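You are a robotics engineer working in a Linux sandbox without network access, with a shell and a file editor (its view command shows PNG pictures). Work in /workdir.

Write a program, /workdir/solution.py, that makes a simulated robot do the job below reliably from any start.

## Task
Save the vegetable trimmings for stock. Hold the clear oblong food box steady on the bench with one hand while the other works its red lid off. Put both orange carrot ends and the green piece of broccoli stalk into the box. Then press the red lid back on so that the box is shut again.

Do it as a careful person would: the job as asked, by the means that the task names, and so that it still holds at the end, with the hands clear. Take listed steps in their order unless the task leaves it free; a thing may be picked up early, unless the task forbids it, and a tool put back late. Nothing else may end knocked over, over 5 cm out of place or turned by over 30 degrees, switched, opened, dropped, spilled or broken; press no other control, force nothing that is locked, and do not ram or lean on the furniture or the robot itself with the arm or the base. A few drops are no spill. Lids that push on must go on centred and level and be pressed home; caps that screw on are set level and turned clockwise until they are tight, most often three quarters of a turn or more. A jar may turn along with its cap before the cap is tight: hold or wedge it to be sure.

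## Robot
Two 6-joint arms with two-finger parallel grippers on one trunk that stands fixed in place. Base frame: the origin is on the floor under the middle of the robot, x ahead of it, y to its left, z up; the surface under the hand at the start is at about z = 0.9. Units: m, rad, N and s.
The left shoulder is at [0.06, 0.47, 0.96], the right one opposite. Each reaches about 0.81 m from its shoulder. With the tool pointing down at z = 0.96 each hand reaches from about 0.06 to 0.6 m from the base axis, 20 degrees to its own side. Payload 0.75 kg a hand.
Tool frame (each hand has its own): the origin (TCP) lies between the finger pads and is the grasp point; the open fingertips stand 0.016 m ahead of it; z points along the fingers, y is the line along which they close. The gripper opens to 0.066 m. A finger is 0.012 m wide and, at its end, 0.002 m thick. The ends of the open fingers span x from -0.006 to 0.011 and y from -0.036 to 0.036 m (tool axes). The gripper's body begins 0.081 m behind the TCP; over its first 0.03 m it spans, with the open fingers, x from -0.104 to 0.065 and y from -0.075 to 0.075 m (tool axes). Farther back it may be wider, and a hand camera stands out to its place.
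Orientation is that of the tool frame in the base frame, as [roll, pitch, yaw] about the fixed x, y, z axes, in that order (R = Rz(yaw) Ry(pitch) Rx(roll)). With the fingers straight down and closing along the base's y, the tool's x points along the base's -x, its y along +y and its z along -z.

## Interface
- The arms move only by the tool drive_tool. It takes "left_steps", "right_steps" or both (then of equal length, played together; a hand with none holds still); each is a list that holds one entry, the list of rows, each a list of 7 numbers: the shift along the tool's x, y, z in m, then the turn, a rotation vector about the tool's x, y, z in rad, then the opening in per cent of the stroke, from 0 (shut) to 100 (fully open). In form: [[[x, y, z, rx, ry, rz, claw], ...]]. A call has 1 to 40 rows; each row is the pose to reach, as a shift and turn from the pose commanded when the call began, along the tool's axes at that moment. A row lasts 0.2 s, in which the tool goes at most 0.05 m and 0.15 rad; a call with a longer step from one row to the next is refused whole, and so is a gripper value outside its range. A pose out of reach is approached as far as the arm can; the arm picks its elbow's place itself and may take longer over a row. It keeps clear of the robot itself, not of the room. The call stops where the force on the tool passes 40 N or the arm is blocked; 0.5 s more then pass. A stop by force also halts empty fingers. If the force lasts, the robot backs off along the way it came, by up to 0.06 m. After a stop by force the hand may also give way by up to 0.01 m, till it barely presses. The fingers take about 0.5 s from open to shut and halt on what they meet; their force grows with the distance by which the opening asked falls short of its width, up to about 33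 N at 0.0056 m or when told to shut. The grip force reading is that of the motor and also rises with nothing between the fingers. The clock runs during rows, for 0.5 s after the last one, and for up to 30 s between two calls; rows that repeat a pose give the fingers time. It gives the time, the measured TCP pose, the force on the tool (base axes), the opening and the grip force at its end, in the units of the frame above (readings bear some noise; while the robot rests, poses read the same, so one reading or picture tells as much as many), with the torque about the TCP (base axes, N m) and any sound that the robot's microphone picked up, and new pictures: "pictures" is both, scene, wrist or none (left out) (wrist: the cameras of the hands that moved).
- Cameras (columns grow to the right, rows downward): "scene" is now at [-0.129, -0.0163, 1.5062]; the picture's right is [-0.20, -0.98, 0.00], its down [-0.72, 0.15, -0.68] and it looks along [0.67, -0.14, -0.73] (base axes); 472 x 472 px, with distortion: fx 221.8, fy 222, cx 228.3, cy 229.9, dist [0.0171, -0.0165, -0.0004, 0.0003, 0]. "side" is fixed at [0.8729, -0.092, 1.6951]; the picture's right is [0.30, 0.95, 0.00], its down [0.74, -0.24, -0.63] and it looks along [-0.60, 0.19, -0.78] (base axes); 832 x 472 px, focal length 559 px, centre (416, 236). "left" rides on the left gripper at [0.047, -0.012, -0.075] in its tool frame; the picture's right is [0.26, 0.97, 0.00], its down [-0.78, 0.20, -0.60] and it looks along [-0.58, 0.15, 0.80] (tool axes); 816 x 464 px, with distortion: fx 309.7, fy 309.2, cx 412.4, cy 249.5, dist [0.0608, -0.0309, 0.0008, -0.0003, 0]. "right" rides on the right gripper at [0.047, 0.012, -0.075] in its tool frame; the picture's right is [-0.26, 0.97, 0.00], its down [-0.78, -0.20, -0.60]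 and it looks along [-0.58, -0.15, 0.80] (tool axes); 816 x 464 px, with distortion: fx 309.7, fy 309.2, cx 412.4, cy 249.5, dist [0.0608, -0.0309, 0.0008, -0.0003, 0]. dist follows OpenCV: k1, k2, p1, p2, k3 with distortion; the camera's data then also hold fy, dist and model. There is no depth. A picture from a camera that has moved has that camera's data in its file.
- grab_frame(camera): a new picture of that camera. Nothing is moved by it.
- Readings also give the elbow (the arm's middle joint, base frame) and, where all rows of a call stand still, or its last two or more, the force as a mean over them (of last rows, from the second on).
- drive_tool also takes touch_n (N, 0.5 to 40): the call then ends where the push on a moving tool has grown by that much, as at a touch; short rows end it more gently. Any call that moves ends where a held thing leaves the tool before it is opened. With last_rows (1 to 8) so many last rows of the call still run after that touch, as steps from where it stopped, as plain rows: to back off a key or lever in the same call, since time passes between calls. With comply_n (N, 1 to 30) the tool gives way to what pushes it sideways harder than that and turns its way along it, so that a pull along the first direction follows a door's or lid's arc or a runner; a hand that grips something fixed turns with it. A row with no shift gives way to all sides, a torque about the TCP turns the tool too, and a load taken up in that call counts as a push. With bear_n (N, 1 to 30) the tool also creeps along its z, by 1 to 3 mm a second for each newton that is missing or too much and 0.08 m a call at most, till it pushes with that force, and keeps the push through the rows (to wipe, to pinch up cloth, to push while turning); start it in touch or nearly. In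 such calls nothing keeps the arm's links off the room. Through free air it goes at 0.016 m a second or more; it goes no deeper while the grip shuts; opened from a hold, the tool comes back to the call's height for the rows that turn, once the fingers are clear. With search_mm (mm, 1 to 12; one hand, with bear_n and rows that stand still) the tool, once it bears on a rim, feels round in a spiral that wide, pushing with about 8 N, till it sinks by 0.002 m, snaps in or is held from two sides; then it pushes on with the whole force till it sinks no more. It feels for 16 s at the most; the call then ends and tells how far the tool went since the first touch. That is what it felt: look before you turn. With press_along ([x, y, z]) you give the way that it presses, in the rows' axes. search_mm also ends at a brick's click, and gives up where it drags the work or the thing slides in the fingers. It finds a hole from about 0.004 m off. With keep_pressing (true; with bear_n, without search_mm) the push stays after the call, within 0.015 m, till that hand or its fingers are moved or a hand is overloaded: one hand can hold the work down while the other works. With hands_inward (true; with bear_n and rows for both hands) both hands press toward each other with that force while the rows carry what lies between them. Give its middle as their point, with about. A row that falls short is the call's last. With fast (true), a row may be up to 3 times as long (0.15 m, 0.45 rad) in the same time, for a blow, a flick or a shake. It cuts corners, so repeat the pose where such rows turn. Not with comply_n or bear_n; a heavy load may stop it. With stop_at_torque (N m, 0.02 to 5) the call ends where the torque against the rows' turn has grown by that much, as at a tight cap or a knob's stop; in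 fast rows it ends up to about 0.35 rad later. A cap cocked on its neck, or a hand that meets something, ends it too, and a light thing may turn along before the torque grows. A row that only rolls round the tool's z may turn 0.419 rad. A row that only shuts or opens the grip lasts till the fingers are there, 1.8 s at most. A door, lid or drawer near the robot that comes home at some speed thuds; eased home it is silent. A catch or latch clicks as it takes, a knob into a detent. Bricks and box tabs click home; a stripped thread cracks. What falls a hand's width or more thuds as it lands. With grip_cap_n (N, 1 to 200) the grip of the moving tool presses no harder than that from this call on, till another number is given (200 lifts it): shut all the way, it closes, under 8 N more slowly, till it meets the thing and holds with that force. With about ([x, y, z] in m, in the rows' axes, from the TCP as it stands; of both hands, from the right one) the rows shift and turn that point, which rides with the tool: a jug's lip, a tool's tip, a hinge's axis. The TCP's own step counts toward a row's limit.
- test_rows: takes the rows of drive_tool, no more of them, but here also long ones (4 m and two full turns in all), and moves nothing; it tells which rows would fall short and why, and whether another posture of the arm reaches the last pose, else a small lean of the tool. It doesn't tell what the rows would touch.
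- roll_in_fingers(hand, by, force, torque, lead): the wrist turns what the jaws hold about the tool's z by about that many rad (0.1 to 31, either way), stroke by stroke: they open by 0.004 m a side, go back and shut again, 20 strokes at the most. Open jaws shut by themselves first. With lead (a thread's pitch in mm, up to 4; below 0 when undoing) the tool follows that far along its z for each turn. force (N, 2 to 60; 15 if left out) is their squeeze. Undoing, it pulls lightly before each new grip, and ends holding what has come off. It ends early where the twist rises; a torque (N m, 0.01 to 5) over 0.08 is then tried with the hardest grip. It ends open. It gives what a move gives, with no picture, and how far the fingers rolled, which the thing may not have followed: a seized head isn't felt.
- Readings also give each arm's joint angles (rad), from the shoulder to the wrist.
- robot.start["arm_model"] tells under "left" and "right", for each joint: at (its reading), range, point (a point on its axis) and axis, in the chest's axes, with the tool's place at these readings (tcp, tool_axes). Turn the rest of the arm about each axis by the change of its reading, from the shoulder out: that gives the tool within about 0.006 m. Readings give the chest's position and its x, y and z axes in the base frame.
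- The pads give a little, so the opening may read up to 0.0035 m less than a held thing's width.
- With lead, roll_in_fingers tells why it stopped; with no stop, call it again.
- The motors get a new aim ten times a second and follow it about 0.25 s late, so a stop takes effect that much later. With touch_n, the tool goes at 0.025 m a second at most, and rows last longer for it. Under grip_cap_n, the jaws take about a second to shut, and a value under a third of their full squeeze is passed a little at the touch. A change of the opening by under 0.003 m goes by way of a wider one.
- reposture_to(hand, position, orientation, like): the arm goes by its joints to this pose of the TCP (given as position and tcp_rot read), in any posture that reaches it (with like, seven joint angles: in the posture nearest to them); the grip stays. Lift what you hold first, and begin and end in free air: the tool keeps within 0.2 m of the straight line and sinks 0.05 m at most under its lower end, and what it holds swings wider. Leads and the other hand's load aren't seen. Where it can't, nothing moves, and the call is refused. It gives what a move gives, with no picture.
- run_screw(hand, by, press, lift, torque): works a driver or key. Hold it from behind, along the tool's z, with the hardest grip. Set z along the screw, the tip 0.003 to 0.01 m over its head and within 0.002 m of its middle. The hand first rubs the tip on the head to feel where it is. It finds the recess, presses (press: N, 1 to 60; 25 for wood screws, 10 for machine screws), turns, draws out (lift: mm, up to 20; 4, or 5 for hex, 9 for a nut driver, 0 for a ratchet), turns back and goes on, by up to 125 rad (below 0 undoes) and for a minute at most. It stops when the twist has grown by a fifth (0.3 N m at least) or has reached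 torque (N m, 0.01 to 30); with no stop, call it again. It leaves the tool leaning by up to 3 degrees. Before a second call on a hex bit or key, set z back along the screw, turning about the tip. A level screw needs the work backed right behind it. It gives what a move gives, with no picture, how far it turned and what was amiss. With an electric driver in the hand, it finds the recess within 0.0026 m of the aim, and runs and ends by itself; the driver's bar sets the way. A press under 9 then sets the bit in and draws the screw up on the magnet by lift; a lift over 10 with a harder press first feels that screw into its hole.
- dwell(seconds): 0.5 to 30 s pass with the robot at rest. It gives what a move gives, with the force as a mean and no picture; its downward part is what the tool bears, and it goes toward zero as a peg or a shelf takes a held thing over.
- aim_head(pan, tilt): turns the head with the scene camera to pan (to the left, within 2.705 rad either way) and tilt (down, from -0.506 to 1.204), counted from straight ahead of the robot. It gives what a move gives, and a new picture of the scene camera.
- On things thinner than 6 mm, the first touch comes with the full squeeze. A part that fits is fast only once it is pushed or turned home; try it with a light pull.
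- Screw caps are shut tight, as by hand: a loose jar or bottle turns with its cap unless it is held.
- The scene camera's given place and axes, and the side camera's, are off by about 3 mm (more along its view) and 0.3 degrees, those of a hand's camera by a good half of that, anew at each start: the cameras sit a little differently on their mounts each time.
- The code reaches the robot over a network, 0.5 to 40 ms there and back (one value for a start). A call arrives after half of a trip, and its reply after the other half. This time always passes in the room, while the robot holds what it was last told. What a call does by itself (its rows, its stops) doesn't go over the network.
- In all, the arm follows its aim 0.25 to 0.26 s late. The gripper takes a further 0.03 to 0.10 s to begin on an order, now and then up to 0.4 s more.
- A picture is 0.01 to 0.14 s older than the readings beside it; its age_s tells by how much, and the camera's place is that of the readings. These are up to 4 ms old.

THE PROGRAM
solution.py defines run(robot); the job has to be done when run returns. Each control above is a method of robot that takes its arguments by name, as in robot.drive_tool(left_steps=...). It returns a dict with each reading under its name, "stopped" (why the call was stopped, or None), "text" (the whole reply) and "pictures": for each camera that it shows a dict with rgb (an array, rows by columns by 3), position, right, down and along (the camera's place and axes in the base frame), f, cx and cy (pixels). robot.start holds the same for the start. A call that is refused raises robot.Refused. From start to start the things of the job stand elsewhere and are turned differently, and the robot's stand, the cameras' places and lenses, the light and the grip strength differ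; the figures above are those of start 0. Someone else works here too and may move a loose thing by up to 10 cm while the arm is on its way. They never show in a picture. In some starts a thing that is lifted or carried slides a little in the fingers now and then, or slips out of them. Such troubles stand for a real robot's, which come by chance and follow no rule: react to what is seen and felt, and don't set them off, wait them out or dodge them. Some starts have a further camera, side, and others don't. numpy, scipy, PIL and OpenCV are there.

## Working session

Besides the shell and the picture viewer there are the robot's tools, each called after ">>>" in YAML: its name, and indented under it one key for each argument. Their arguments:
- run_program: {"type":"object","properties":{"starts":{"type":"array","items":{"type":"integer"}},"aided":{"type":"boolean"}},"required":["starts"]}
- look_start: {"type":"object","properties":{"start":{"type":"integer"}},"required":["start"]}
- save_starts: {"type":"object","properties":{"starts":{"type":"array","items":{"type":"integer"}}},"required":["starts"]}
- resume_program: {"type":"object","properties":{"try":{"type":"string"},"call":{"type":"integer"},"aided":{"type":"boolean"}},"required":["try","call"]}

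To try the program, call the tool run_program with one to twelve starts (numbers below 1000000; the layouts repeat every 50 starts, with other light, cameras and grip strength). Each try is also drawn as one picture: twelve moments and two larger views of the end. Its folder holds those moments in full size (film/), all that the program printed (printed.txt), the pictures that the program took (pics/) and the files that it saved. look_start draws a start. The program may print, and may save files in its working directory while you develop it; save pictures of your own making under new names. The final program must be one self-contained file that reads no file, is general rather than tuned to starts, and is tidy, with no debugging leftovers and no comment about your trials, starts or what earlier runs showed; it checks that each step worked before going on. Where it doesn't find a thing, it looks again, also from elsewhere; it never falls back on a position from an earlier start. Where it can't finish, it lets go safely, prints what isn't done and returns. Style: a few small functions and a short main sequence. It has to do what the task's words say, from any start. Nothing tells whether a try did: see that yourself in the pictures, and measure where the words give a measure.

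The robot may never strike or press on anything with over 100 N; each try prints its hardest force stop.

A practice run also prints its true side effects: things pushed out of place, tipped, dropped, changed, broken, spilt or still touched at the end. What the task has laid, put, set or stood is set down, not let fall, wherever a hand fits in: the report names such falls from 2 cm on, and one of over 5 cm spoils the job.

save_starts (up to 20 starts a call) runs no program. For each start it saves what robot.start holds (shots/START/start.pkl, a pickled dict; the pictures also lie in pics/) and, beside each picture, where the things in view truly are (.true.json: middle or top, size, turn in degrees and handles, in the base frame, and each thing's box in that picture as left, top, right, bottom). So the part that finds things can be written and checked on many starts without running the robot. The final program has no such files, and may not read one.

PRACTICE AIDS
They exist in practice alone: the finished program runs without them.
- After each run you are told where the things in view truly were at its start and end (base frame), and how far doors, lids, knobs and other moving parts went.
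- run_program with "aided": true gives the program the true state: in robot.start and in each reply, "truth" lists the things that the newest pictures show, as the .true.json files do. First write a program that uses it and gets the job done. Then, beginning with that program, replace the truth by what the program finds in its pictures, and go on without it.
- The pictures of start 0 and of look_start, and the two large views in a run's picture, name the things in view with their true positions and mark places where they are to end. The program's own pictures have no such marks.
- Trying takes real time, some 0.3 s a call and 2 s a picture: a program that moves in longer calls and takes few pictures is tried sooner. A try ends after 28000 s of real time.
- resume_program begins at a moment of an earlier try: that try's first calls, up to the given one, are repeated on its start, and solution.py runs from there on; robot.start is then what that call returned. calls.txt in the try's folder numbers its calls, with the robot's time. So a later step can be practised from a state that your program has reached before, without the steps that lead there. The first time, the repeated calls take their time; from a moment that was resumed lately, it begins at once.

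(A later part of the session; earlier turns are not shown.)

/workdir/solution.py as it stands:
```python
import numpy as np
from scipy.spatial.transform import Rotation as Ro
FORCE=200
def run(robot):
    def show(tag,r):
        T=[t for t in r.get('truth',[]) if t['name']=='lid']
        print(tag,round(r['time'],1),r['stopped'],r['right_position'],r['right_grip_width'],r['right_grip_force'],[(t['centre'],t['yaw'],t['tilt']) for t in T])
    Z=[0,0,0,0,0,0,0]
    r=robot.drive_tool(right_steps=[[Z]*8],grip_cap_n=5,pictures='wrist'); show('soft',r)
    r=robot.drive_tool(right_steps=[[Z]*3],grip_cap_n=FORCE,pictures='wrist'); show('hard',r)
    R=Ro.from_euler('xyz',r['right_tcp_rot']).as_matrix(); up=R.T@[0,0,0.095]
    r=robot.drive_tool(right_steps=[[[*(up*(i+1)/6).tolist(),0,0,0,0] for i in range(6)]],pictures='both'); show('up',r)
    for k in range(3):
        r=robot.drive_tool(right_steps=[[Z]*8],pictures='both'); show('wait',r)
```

View /workdir/v/a.png

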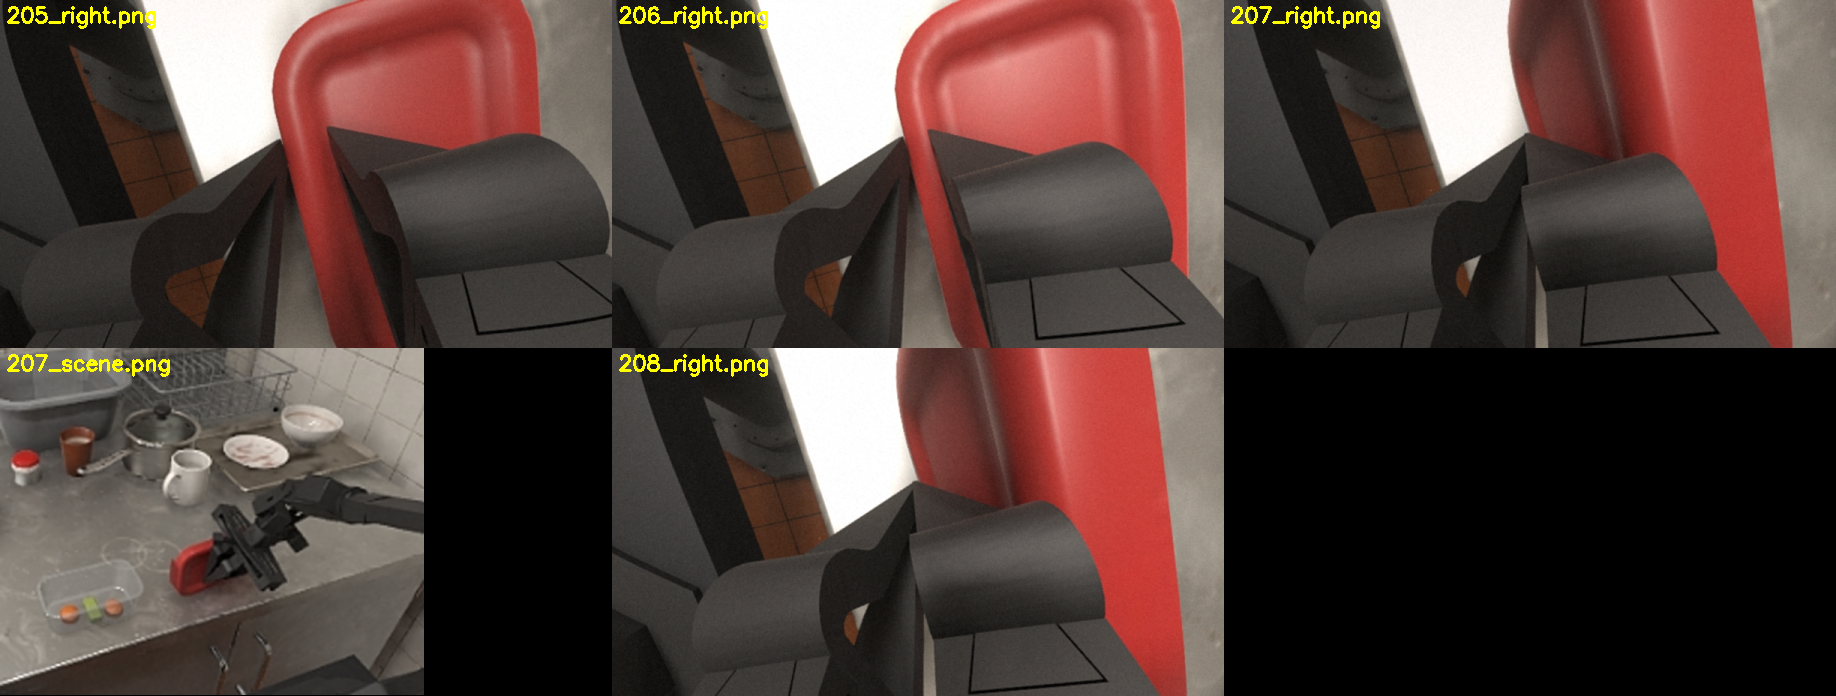

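```bash
cd /workdir && diff -r src src_057 && echo same && cat build.sh && cat src/g_lid.py && cat dev/e40.py
```

```text
same
#!/bin/bash
cd /workdir; cat src/*.py "$@" > solution.py; python3 -m pyflakes solution.py 2>/dev/null | head; python3 -c "import ast;ast.parse(open('solution.py').read())"
# ------------------------------------------------------------------------------------ the lid

FRONT, BACK = 1, -1
HOOK = np.array([-0.083, -0.047, -0.017])     # the corner of the lid's skirt that goes over the rim first
HOOK_PATH = (   # its place over the rim's corner in mm; how far the lid's right end and back edge are raised
    (-7, -7, 27, 7, 0), (-7, -7, 14, 7, 0), (-7, -7, 2, 7, 0),     # the left tab comes down beside the box,
    (6, -7, 2, 7, 0), (8, -7, 2, 0, 0),                            # meets it and lets the right tab down;
    (7, -7, -6, 0, 18), (7, 10, -6, 0, 18), (7, 11, -6, 0, 4))     # then the front skirt does the same
# A loose lid stands on its tabs and tips under the inner finger, so the outer one is held lower.
LOOSE_PINCH = Pose([-0.039, -0.0445, -0.006], turn_deg(x=15) @ aim(180, 65, 180))


def hold_on(side):
    """In the lid's frame: the fingers grip one long wall and the far corner, low and clear of the lid's tab."""
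    return Pose([-0.0528, -0.0066 * side, 0.0068 - LID_SHUT], aim(22 * side, 35))


def pinch_on(side):
    """In the lid's frame: the fingers pinch its rim right over the wall that the other hand holds."""
    return Pose([-0.038, -0.0435 * side, -0.002], aim(180, 65, 180)).backed(-0.003)


def way_of_hold(lid, side):
    hold, points = lid @ hold_on(side), hand_points(STROKE)
    return np.vstack([hold.backed(distance) @ points for distance in (0, 0.01, 0.02, 0.03)])


def in_the_way(stock, lid, side):
    return [thing for thing in stock.outside if gap([thing], way_of_hold(lid, side)) < 0.009]


def clear_the_way(rig):
    """Chooses the side from which the left hand holds the box, and lays aside the trimmings that lie there."""
    for _ in range(5):
        stock = take_stock(rig)
        rig.lid = lid = rig.box.moved(LID_SHUT * UP)
        ease = {side: rig.left.ease(lid @ hold_on(side), (lid @ hold_on(side)).backed(0.05)) for side in (FRONT, BACK)}
        side = best_first((30 * min(room, 0.06) - 9 * (room < 0) - len(in_the_way(stock, lid, side)), side)
                          for side, room in ease.items())[0]
        check(ease[side] > -0.06, "the left hand cannot reach the box")
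        if not in_the_way(stock, lid, side):
            return stock, side
        move_aside(rig, stock, in_the_way(stock, lid, side), way_of_hold(lid, side))
    raise Trouble("the way to the box is not free")


def approach(hand, place, distances, tilt_spread=0.01):
    """Comes to a place in the lid's frame along the fingers, and looks at the lid at each of these distances."""
    lid = hand.rig.lid
    hand.travel((lid @ place).backed(distances[0]))
    for distance in (*distances[1:], 0):
        last, lid = lid, see_lid(hand, lid, tilt_spread)
        check(lid.distance(last) < 0.015, "the lid has been moved")
        hand.go(hand.leaning((lid @ place).backed(distance)), step=0.008 if distance else 0.004, touching=not distance)


def hold_box(hand, side):
    approach(hand, hold_on(side), (0.12, 0.053, 0.033, 0.018))
    for force in (3, 14):
        hand.jaws(0.0515, force, rows=8)
        check(hand.width > 0.06, "the left hand has no hold on the box")


def pinch_lid(hand, pinch, tilt_spread=0.01):
    hand.rise()
    hand.opening = 0.03
    approach(hand, pinch, (0.08, 0.04, 0.018), tilt_spread)
    hand.jaws(0, force=5, rows=8)
    hand.jaws(0)
    check(0.007 < hand.width < 0.015, "the fingers have missed the lid's rim")
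    hand.refuge = hand.pose


def grip_on_lid(hand, expected):
    """The hand's pose in the frame of the lid that it holds, as its camera sees it."""
    check(hand.width > 0.006, "the lid has slipped out")
    return see_lid(hand, hand.pose @ expected.inverse(), 0.08).inverse() @ hand.pose


def parking_place(rig, stock, pinch):
    return first((spot for spot in free_spots(stock, LID.points, rig.box @ Pose([0.21, 0, LID_LYING]))
                  if spot.distance(rig.box) > 0.19 and rig.right.ease(spot @ pinch, spot @ LOOSE_PINCH) > 0.1),
                 "there is no free place for the lid")


def park_lid(hand, spot, pinch):
    """Lifts the pinched lid off the box and lays it on the bench."""
    for lift in (0.006, 0.014, 0.02):
        check(not hand.rig.shut, "the lid has not come off")
        hand.go(hand.pose.moved(lift * UP), step=0.004, touching=True)
    grip = grip_on_lid(hand, pinch)
    hand.refuge = spot @ grip
    hand.travel(hand.refuge.moved(0.02 * UP))
    hand.go((spot @ grip_on_lid(hand, grip)).moved(-0.001 * UP), step=0.004, touching=True)
    hand.rig.lid = spot
    hand.release()


def open_box(rig):
    if not rig.shut:
        return take_loose_lid_off(rig)
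    stock, side = clear_the_way(rig)
    spot = parking_place(rig, stock, pinch_on(side))
    rig.right.rest()
    hold_box(rig.left, side)
    pinch_lid(rig.right, pinch_on(side))
    for _ in range(10):
        if rig.shut and rig.left.width > 0.056:
            rig.right.shove(0.003)
    park_lid(rig.right, spot, pinch_on(side))
    rig.left.release()


def take_loose_lid_off(rig):
    if find_lid(rig).p[2] > BENCH + LID_LYING + 0.012:
        spot = parking_place(rig, Stock([], [], bench_room(rig.overview(), rig.home)), LOOSE_PINCH)
        pinch_lid(rig.right, LOOSE_PINCH, 0.05)
        park_lid(rig.right, spot, LOOSE_PINCH)


def hooked(box, x, y, z, end_deg, edge_deg):
    R = turn_deg(x=edge_deg, y=-end_deg)
    return box @ Pose(HOOK + (LID_SHUT + 0.01) * UP + np.array([x, y, z]) / 1000 - R @ HOOK, R)


def is_home(lid):
    rise = (lid @ oblong(*LID.half_sides, LID.radius)[0])[:, 2] - BENCH - LID_SHUT
    return rise.max() < 0.007 and rise.mean() > -0.003


def lay_lid_on(rig):
    """The skirt fits too closely to drop on. It is hooked over the rim at one end and one side, then levelled."""
    hand = rig.right
    see_box_at_home(rig)
    contents = trimmings_in(rig.overview(), rig.box)
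    pinch_lid(hand, LOOSE_PINCH, 0.03)
    hand.rise()
    grip = grip_on_lid(hand, pinch_on(FRONT))
    hand.travel(hooked(rig.box, *HOOK_PATH[0]) @ grip)
    seen = trimmings_in(rig.view("scene"), rig.box)      # the lid hides the box from the hand's camera
    if contents and seen:
        check(any(nearest(contents, thing.pose, 0.012) for thing in seen), "the box has been moved")
    grip = grip_on_lid(hand, grip)
    for index, stage in enumerate(HOOK_PATH[1:]):
        hand.go(hooked(rig.box, *stage) @ grip, step=0.003, touching=index > 0)
    rig.lid = hand.pose @ grip.inverse()
    hand.release()


def press_lid(rig):
    hand, middle = rig.right, Pose(-0.0035 * UP, aim(90, 90))
    hand.rise()
    hand.opening = 0
    hand.travel((rig.lid @ middle).backed(0.07))
    check(is_home(see_lid(hand, rig.lid, 0.05)), "the lid has not gone over the rim")
    approach(hand, middle, (0.06, 0.025))
    for count in range(9):
        if count < 3 or not rig.shut:
            hand.shove(-0.003)
    hand.go(hand.leaning(hand.pose.moved(0.03 * UP)), step=0.005, touching=True)
    hand.opening = STROKE
    hand.travel(rig.lid @ LID_LOOKOUTS["right"][1])
    check(is_home(see_lid(hand, rig.lid, 0.03)) and rig.shut, "the lid has not snapped home")


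def shut_box(rig):
    if not rig.shut:
        take_loose_lid_off(rig)
        lay_lid_on(rig)
    press_lid(rig)
    see_box_at_home(rig)
    check(rig.shut, "the lid has come off again")


import numpy as np
from scipy.spatial.transform import Rotation as Ro
FORCE=%s
def run(robot):
    def show(tag,r):
        T=[t for t in r.get('truth',[]) if t['name']=='lid']
        print(tag,round(r['time'],1),r['stopped'],r['right_position'],r['right_grip_width'],r['right_grip_force'],[(t['centre'],t['yaw'],t['tilt']) for t in T])
    Z=[0,0,0,0,0,0,0]
    r=robot.drive_tool(right_steps=[[Z]*8],grip_cap_n=5,pictures='wrist'); show('soft',r)
    r=robot.drive_tool(right_steps=[[Z]*3],grip_cap_n=FORCE,pictures='wrist'); show('hard',r)
    R=Ro.from_euler('xyz',r['right_tcp_rot']).as_matrix(); up=R.T@[0,0,0.095]
    r=robot.drive_tool(right_steps=[[[*(up*(i+1)/6).tolist(),0,0,0,0] for i in range(6)]],pictures='both'); show('up',r)
    for k in range(3):
        r=robot.drive_tool(right_steps=[[Z]*8],pictures='both'); show('wait',r)
```

```bash
cd /workdir && cat src/d_arms.py src/h_main.py
```

```text
# -------------------------------------------------------------------------------------- arms

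JOINTS = [0, 1, 3, 4, 5, 6]                                      # the readings of the six joints that move
ERROR_SPREAD = np.r_[np.radians([1.5, 1.5, 1.5, 4, 3, 3]), 0.008, 0.008, 0.005]     # joints, then shoulder
ELBOW, WRIST = 2, 4


def dead_band(reach):
    """How far short friction stops each joint; the shoulder's friction grows with its load."""
    return np.array([3.2, max(41 * reach, 12), 8, 2.2, 4.3, 2.4]) * 1e-3


def orientation(axes):
    return Rotation.from_matrix(np.transpose(axes)).as_matrix()


class Chain:
    """An arm's kinematics, from the joints to the fingertips."""

    def __init__(self, start, name):
        model = {key: np.array(value) for key, value in start["arm_model"][name].items()}
        chest = Pose(start["chest position"], orientation(start["chest axes"]))
        self.zero, self.points = model["at"][JOINTS], chest @ model["point"][JOINTS]
        axes = model["axis"][JOINTS] @ chest.R.T
        self.axes = axes / np.linalg.norm(axes, axis=1, keepdims=True)
        self.tips = chest @ Pose(model["tcp"], orientation(model["tool_axes"])) @ Pose(TIP)
        self.low, self.high = model["range"][JOINTS].T + [[0.08], [-0.08]]
        self.low[[ELBOW, WRIST]] = 0.9, 0.13      # a straight elbow reads false forces, a straight wrist jerks

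    def forward(self, q):
        link, axes, points = Pose(), [], []
        for axis, point, angle in zip(self.axes, self.points, q - self.zero):
            axes.append(link.R @ axis)
            points.append(link @ point)
            link = link @ Pose().moved(by=axis * angle, about=point)
        tips = link @ self.tips
        return tips, np.vstack([np.cross(axes, tips.p - points).T, np.transpose(axes)])

    def solve(self, pose, q):
        """Joint angles near q that give the pose, or None."""
        for _ in range(40):
            tips, jacobian = self.forward(q)
            miss = tips.way_to(pose)
            if np.abs(miss).max() < 2e-5:
                return q
            step = np.linalg.solve(jacobian.T @ jacobian + 1e-6 * np.eye(6), jacobian.T @ miss)
            q = q + step * min(1, 0.4 / np.abs(step).max())
        return None

    def posture(self, pose):
        """Joint angles that give the pose with the elbow up and the wrist bent down, or None."""
        shoulder, elbow, wrist = self.points[[1, ELBOW, WRIST]]
        stretch = np.linalg.norm(pose @ (self.tips.inverse() @ wrist) - shoulder)
        if stretch > np.linalg.norm(elbow - shoulder) + np.linalg.norm(wrist - elbow) - 0.002:
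            return None
        heading = np.arctan2(*(pose.p - shoulder)[1::-1])
        q = self.solve(pose, np.array([heading, 0, 1.5, 0, 1.2, 0]))
        if q is not None and q[WRIST] < 0:
            q = self.solve(pose, q * [1, 1, 1, 1, -1, 1] + [0, 0, 0, np.pi, 0, np.pi])
        return None if q is None else (q + np.pi) % (2 * np.pi) - np.pi


class Hand:
    """One arm. Its poses are true ones: errors holds what its readings have been found to be off by."""

    def __init__(self, rig, name):
        self.rig, self.name, self.chain = rig, name, Chain(rig.robot.start, name)
        self.shoulder = Pose(self.chain.points[0])
        self.errors, self.refuge = np.zeros(9), None      # refuge: where its load can be let go
        self.mount, self.mount_share = None, 0
        self.opening, self.sag, self.command = STROKE, np.zeros(6), self.read_pose()
        self.read_joints()

    def reading(self, key):
        return self.rig.reply[f"{self.name}_{key}"]

    def read_pose(self):
        R = Rotation.from_euler("xyz", self.reading("tcp_rot")).as_matrix()
        return Pose(self.reading("position"), R) @ Pose(TIP)

    def read_joints(self):
        rounded = np.array(self.reading("joint angles"))[JOINTS]
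        exact = self.chain.solve(self.read_pose(), rounded)
        self.q = rounded if exact is None else exact

    def pose_at(self, q, errors=None):
        errors = self.errors if errors is None else errors
        return self.chain.forward(q + errors[:6])[0].moved(errors[6:])

    @property
    def pose(self):
        return self.pose_at(self.q)

    @property
    def width(self):
        return self.reading("grip_width")

    def posture(self, pose):
        """The readings of the joints at a pose, or None."""
        q = self.chain.posture(pose.moved(-self.errors[6:]))
        return None if q is None else q - self.errors[:6]

    def ease(self, *poses):
        """The least room that a joint has left at these poses; below zero if one is out of reach."""
        postures = [self.posture(pose) for pose in poses]
        return min(-1 if q is None else np.minimum(q - self.chain.low, self.chain.high - q).min() for q in postures)

    def leaning(self, pose):
        """The pose with the hand leant toward the shoulder, or away, as far as it takes to reach it."""
        axis = np.cross(pose.p - self.shoulder.p, UP)
        for angle in np.radians(sorted(range(-21, 50, 3), key=abs)):
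            leant = pose.moved(by=axis / np.linalg.norm(axis) * angle)
            if self.ease(leant) > 0:
                return leant
        raise Trouble(f"the {self.name} hand cannot reach its place")

    def drive(self, poses, **options):
        """Commands these poses one after the other, in as many rows as they take."""
        steps = []
        for before, after in zip([self.command] + poses, poses):
            way = before.way_to(after)
            count = 1 + int(max(np.linalg.norm(way[:3]) / 0.042, np.linalg.norm(way[3:]) / 0.13))
            steps += before.stages_to(after, count)
        for index in range(0, len(steps), 40):
            part, tcp, claw = steps[index:index + 40], self.command @ Pose(-TIP), 100 * self.opening / STROKE
            rows = [[*Pose().way_to(tcp.inverse() @ step @ Pose(-TIP)).tolist(), claw] for step in part]
            stopped = self.rig.call("drive_tool", **{f"{self.name}_steps": [rows]}, **options)["stopped"]
            self.command = self.read_pose() if stopped else part[-1]
            self.read_joints()
            check(not stopped, f"a move was {stopped}")

    def path_to(self, goal, step):
        """Joint angles along the straight line to goal; a wide turn goes the way of the joints."""
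        start, end = self.pose, self.posture(goal)
        check(self.ease(goal) > -0.06, f"the {self.name} hand cannot reach its place")
        swing, path = end - self.q, []
        count = 1 + int(max(np.linalg.norm(goal.p - start.p) / step, np.abs(swing).max() / 0.11))
        for index, pose in enumerate(start.stages_to(goal, count), 1):
            q = self.q + swing * index / count + self.errors[:6]
            if np.abs(swing).max() > 1:
                pose = Pose(pose.p, self.chain.forward(q)[0].R)
            exact = self.chain.solve(pose.moved(-self.errors[6:]), q)
            path.append((q if exact is None else exact) - self.errors[:6])
        return path

    def go(self, goal, step=0.03, touching=False):
        """Goes to goal, aiming past it by each joint's sag and dead band."""
        start, path, band = self.q, self.path_to(goal, step), dead_band(self.shoulder.distance(goal))
        aimed, signs, commands = self.chain.solve(self.command, start), np.zeros(6), []
        lead = self.sag if aimed is None else aimed - start
        for before, q in zip([start] + path, path):
            turning = np.abs(q - before) > 0.0015 / len(path)
            signs = np.where(turning, np.sign(q - before), signs)
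            lead = np.where(turning, self.sag + signs * band, lead)
            commands.append(self.chain.forward(q + lead)[0])
        self.drive(commands)
        if not touching:
            lag = path[-1] + lead - self.q
            self.sag = np.where((self.q - start) * signs > 0.004, lag - signs * band,
                                np.clip(self.sag, lag - band, lag + band))

    def feel_down(self, goal):
        """Goes down in short stages, and back up if something that was not seen holds the hand up."""
        start, sag = self.pose, self.sag
        for stage in start.stages_to(goal, 1 + int(abs(goal.p[2] - start.p[2]) / 0.013)):
            self.go(stage, step=0.008)
            if self.pose.p[2] > stage.p[2] + 0.008:
                self.sag = sag
                self.go(start, step=0.008, touching=True)
                raise Trouble(f"something is in the way of the {self.name} hand")

    def shove(self, up):
        """Pulls up or presses down harder. The elbow gives way to that, so the command also moves out or in."""
        outward = (self.command.p - self.shoulder.p) * [1, 1, 0] / self.shoulder.distance(self.command)
        self.drive([self.command.moved(up * (UP + 0.4 * outward))])

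    def jaws(self, opening, force=200, rows=3):
        self.opening = float(min(opening, STROKE))
        self.drive([self.command] * rows, grip_cap_n=force)

    def look(self):
        """A new view from the hand. The open fingertips in it tell how the camera truly sits."""
        view, pose = self.rig.view(self.name), self.pose
        if self.mount is None:
            self.mount = self.read_pose().inverse() @ view.pose
        view.pose = pose @ self.mount
        if self.mount_share < 0.97 and self.width > STROKE - 0.001:
            spread = [0.002] * 3 + [0.004] * 3
            fit = fit_edges(view, finger_edges, leaves_dark, pose, spread, (20, 12, 6, 3), view.pose.p)
            if fit.share > max(self.mount_share, 0.6):
                self.mount, self.mount_share = fit.pose.inverse() @ view.pose, fit.share
                view.pose = pose @ self.mount
        for side in (1, -1):
            view.hide(pose @ np.vstack(finger_corners(side, self.width, (0, 0.03, 0.06, 0.08))))
        return view

    def learn_errors(self, sightings, lid):
        """Fits the errors to sightings (joint angles, pose from the camera) of the lid; gives the worst miss."""
        def misses(errors):
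            ways = [lid.way_to(self.pose_at(q, errors) @ self.mount @ seen) for q, seen in sightings]
            return np.r_[np.ravel(ways / np.repeat([0.0012, 0.02], 3)), errors / ERROR_SPREAD]

        result = least_squares(misses, self.errors, x_scale=ERROR_SPREAD, loss="soft_l1", f_scale=2)
        self.errors = result.x
        return np.abs(result.fun[:-9]).max()

    def rise(self):
        if self.pose.p[2] < CARRY - 0.005:
            self.go(self.leaning(self.pose.at_height(CARRY)), step=0.015)

    def travel(self, goal):
        """Goes up, across and down, so that the fingers and their load pass over everything."""
        self.rise()
        if goal.p[2] < CARRY:
            self.go(self.leaning(goal.at_height(CARRY)))
        self.go(self.leaning(goal))

    def release(self):
        """Opens a little and draws the fingers back."""
        self.jaws(self.width + 0.009)
        self.refuge = None
        if self.pose.p[2] < CARRY - 0.005:
            self.go(self.leaning(self.pose.backed(0.05)), step=0.008, touching=True)

    def rest(self):
        """Goes where it hides nothing from the head's camera."""
        home = Pose(self.shoulder.p * [0, 1, 0] + [0.28, 0, BENCH + 0.24], aim(0, 90))
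        self.rise()
        self.opening = STROKE
        if np.abs(self.pose.way_to(home)).max() > 0.1:
            self.go(home, step=0.04)


class Rig:
    """The robot, and what is known of the job."""

    def __init__(self, robot):
        self.robot, self.reply = robot, robot.start
        self.left, self.right = Hand(self, "left"), Hand(self, "right")
        self.lid, self.box, self.shut = None, None, True
        self.home = None     # where the box stood at first
        self.stowed = 0      # trimmings in the box, where one may hide another

    def call(self, tool, **arguments):
        reply = getattr(self.robot, tool)(**arguments)
        self.reply = {**self.reply, **reply}
        for sound in re.findall(r"\b(pop|snap)\b", reply["text"]):
            self.shut = sound == "snap"
        return reply

    def view(self, camera):
        return View(self.call("grab_frame", camera=camera)["pictures"][camera])

    def overview(self):
        self.right.rest()
        self.left.rest()
        return self.view("scene")


# ------------------------------------------------------------------------------------ the job

def let_go(rig):
    """Sets down what a hand carries and takes both hands away."""
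    for hand in (rig.right, rig.left):
        hand.drive([hand.command] * 5)      # fingers that have lost their load get time to shut
        if hand.refuge and hand.width > 0.006:
            if hand.refuge.distance(hand.pose) > 0.03:
                hand.travel(hand.refuge.moved(0.02 * UP))
            hand.go(hand.refuge, step=0.005, touching=True)
        hand.release()
        hand.rest()


def persist(rig, step, tries):
    """Runs a step till it works, letting go after each trouble."""
    for _ in range(tries):
        try:
            step(rig)
            return True
        except (Trouble, rig.robot.Refused) as trouble:
            print(f"{step.__name__}: {trouble}")
            if step is not let_go:
                persist(rig, let_go, 3)
    return False


def run(robot):
    rig = Rig(robot)
    steps = [(find_box, "find the box"), (open_box, "take the lid off"),
             (fill_box, "put the trimmings in"), (shut_box, "press the lid on")]
    for index, (step, _) in enumerate(steps):
        if not persist(rig, step, 8):
            print("Not done:", ", ".join(words for _, words in steps[index:]))
            return
    persist(rig, let_go, 3)
    print("The trimmings are in the box and the box is shut.")
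```

```bash
cd /workdir && ./build.sh && cp solution.py solution_058.py; cat t55.py; cat dev/trace.py
```

```text
import re,sys,glob,numpy as np
R=[]
for run in sorted(glob.glob('runs/04[3-9]_*')+glob.glob('runs/05*')):
    if not glob.glob(run+'/log.txt'): continue
    L=open(run+'/log.txt').read().split('\n')
    for i,l in enumerate(L):
        if '> pinch_lid' not in l: continue
        kind='loose' if 't28.9' in l else 'shut'
        j=next((k for k in range(i+1,len(L)) if 'jaws right 0 {}' in L[k] or 'TROUBLE' in L[k]),None)
        if j is None or 'TROUBLE' in L[j]: continue
        off=np.array(re.search(r'off \[([^]]*)\]',L[j-2]).group(1).split(),float) if 'off' in L[j-2] else np.full(3,np.nan)
        w1=float(L[j-1].split()[-2]) if 'jaws' in L[j-1] else np.nan; w2,f2=map(float,L[j].split()[-2:])
        e=next((k for k in range(j+1,len(L)) if 'jaws right' in L[k] or 'TROUBLE' in L[k]),len(L)-1)
        g=[np.array(re.search(r'\[([^]]*)\]',x).group(1).split(),float)[2] for x in L[j:e] if '= grip_on_lid' in x]
        bad=L[e].strip()[11:70] if 'TROUBLE' in L[e] else ''
        R.append((kind,g[0] if g else np.nan,g[-1] if g else np.nan,bad))
        if bad or (g and max(g)>-0.5): print(run[5:].ljust(13),kind,'off',off,'w',w1,w2,f2,'gz',g,bad)
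for k in('shut','loose'):
    a=np.array([r[1:3] for r in R if r[0]==k]); print(k,len(a),np.nanpercentile(a,[0,10,50,90,100],axis=0).T)


# ---- dev tracing
import pickle as _pk, functools as _ft, time as _tm, traceback as _tb
np.set_printoptions(precision=4, suppress=True, linewidth=200)
_S = dict(calls=0, depth=0, views=[], pics=0)
def log(*a):
    with open('log.txt', 'a') as f: print('  ' * _S['depth'] + ' '.join(str(x) for x in a), file=f)
def _p(P): return '-' if P is None else '%s y%.1f t%.1f' % ((P.p * 1000).round(1), P.yaw_deg, np.degrees(np.arccos(min(1, abs(P.R[2, 2])))))
def _fmt(x):
    if isinstance(x, Pose): return _p(x)
    if isinstance(x, Thing): return x.kind.name[:3] + ' ' + _p(x.pose)
    if isinstance(x, Stock): return 'in[%s] out[%s]' % (_fmt(x.inside), _fmt(x.outside))
    if isinstance(x, (list, tuple)): return ', '.join(_fmt(y) for y in x)
    if isinstance(x, Hand): return x.name
    if isinstance(x, (int, float, str, np.floating)): return str(round(x, 4) if isinstance(x, float) else x)
    return ''
def _wrap(name, show=True):
    f = globals()[name]
    @_ft.wraps(f)
    def g(*a, **k):
        if show: log('>', name, _fmt(a))
        _S['depth'] += show; t = _tm.process_time()
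        try: r = f(*a, **k)
        except Trouble as e:
            log('!! TROUBLE', e) if not hasattr(e, 'seen') else 0; e.seen = 1; raise
        except Exception:
            log(_tb.format_exc()); raise
        finally: _S['depth'] -= show
        if r is not None or not show: log('=', name, _fmt(r), '(%.1fs)' % (_tm.process_time() - t) if _tm.process_time() - t > 2 else '')
        return r
    globals()[name] = g
for _n in 'find_box open_box fill_box shut_box let_go clear_the_way hold_box pinch_lid park_lid lay_lid_on slide_lid_home press_lid take_stock move_aside slide_box put_in_box pick carry_to take_loose_lid_off'.split():
    if _n in globals(): _wrap(_n)
for _n in 'trimmings_in spot_lid fit_lid fit_box see_trimming plan_drop parking_place grip_on_lid is_home'.split():
    if _n in globals(): _wrap(_n, False)
_call = Rig.call
def call(self, tool, **k):
    if tool == 'drive_tool' and _S.get('scene'): k['pictures'] = 'scene'
    r = _call(self, tool, **k); _S['calls'] += 1
    extra = [l for l in r['text'].split('\n') if 'heard' in l or 'short' in l or 'reach' in l]
    if r.get('stopped') or extra: log('   [%d] **' % _S['calls'], r.get('stopped') or '', extra)
    T = r.get('truth')
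    if T and r.get('pictures'):
        T = [t for t in T if t['name'] in ('lid', 'food box', 'carrot end', 'broccoli stalk')]
        s = ' | '.join('%s %s y%d t%d' % (t['name'][:3], (np.array(t['centre']) * 1000).round().astype(int), t['yaw'], t['tilt']) for t in T)
        if s != _S.get('truth'): log('   [%d] TRUE' % _S['calls'], s)
        _S['truth'] = s
    return r
Rig.call = call
_go = Hand.go
def go(self, goal, step=0.03, touching=False):
    q0 = self.q; _go(self, goal, step, touching); w = goal.way_to(self.pose)
    _S.setdefault('moves', []).append(dict(call=_S['calls'], hand=self.name, q0=q0, q=self.q, cmd=self.chain.solve(self.command, self.q), goal=self.posture(goal), step=step, touching=touching, width=self.width, tips=self.pose.p, sag=self.sag))
    _pk.dump(_S['moves'], open('moves.pkl', 'wb'))
    if step < 0.012 or np.abs(w[:3]).max() > 0.008: log('[%d] go' % _S['calls'], self.name, (goal.p * 1000).round(), 'off', (w[:3] * 1000).round(1), np.degrees(w[3:]).round(1), 'q', self.q[2:].round(2), 'w', self.width)
Hand.go = go
_jaws = Hand.jaws
def jaws(self, *a, **k):
    _jaws(self, *a, **k); log('[%d] jaws' % _S['calls'], self.name, _fmt(a), k, '->', self.width, self.reading('grip_force'))
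Hand.jaws = jaws
_shove = Hand.shove
def shove(self, s):
    _shove(self, s); log('[%d] shove' % _S['calls'], _p(self.pose), self.reading('ft_force'), self.rig.left.width)
Hand.shove = shove
_learn = Hand.learn_errors
def learn(self, *a):
    m = _learn(self, *a); log('errors', self.name, np.degrees(self.errors[:6]).round(1), (self.errors[6:] * 1000).round(1), 'miss %.1f' % m, 'mount %.2f' % self.mount_share); return m
Hand.learn_errors = learn
_look = Hand.look
def look(self):
    v = _look(self); _S['views'].append(dict(call=_S['calls'], hand=self.name, cam=(v.pose.p, v.pose.R), pose=(self.pose.p, self.pose.R), width=self.width, truth=self.rig.reply.get('truth'),
        box=None if self.rig.box is None else (self.rig.box.p, self.rig.box.R), lid=None if self.rig.lid is None else (self.rig.lid.p, self.rig.lid.R), shut=self.rig.shut))
    _pk.dump(_S['views'], open('views.pkl', 'wb')); log('[%d] look' % _S['calls'], self.name); return v
Hand.look = look

_persist = persist
def persist(rig, step, tries):
    if step is not let_go:
        H = lambda h: dict(errors=h.errors, mount=None if h.mount is None else (h.mount.p, h.mount.R), share=h.mount_share, sag=h.sag, opening=h.opening, command=(h.command.p, h.command.R))
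        P = lambda p: None if p is None else (p.p, p.R)
        _pk.dump(dict(left=H(rig.left), right=H(rig.right), box=P(rig.box), lid=P(rig.lid), shut=rig.shut, stowed=rig.stowed, home=P(rig.home), start={k: rig.robot.start[k] for k in ('arm_model', 'chest position', 'chest axes')}), open('state_%s_%d.pkl' % (step.__name__, _S['calls']), 'wb'))
    return _persist(rig, step, tries)
def restore(robot, path):
    d = _pk.load(open(path, 'rb')); robot.start.update(d['start']); rig = Rig(robot)
    for h in (rig.left, rig.right):
        e = d[h.name]; h.errors, h.mount_share, h.sag, h.opening = e['errors'], e['share'], e['sag'], e['opening']
        h.mount = e['mount'] and Pose(*e['mount']); h.command = h.chain.forward(h.q + h.sag)[0]
    rig.box, rig.lid, rig.shut, rig.stowed = Pose(*d['box']), Pose(*d['lid']), d['shut'], d['stowed']
    rig.home = Pose(*d.get('home', d['box']))
    return rig
```

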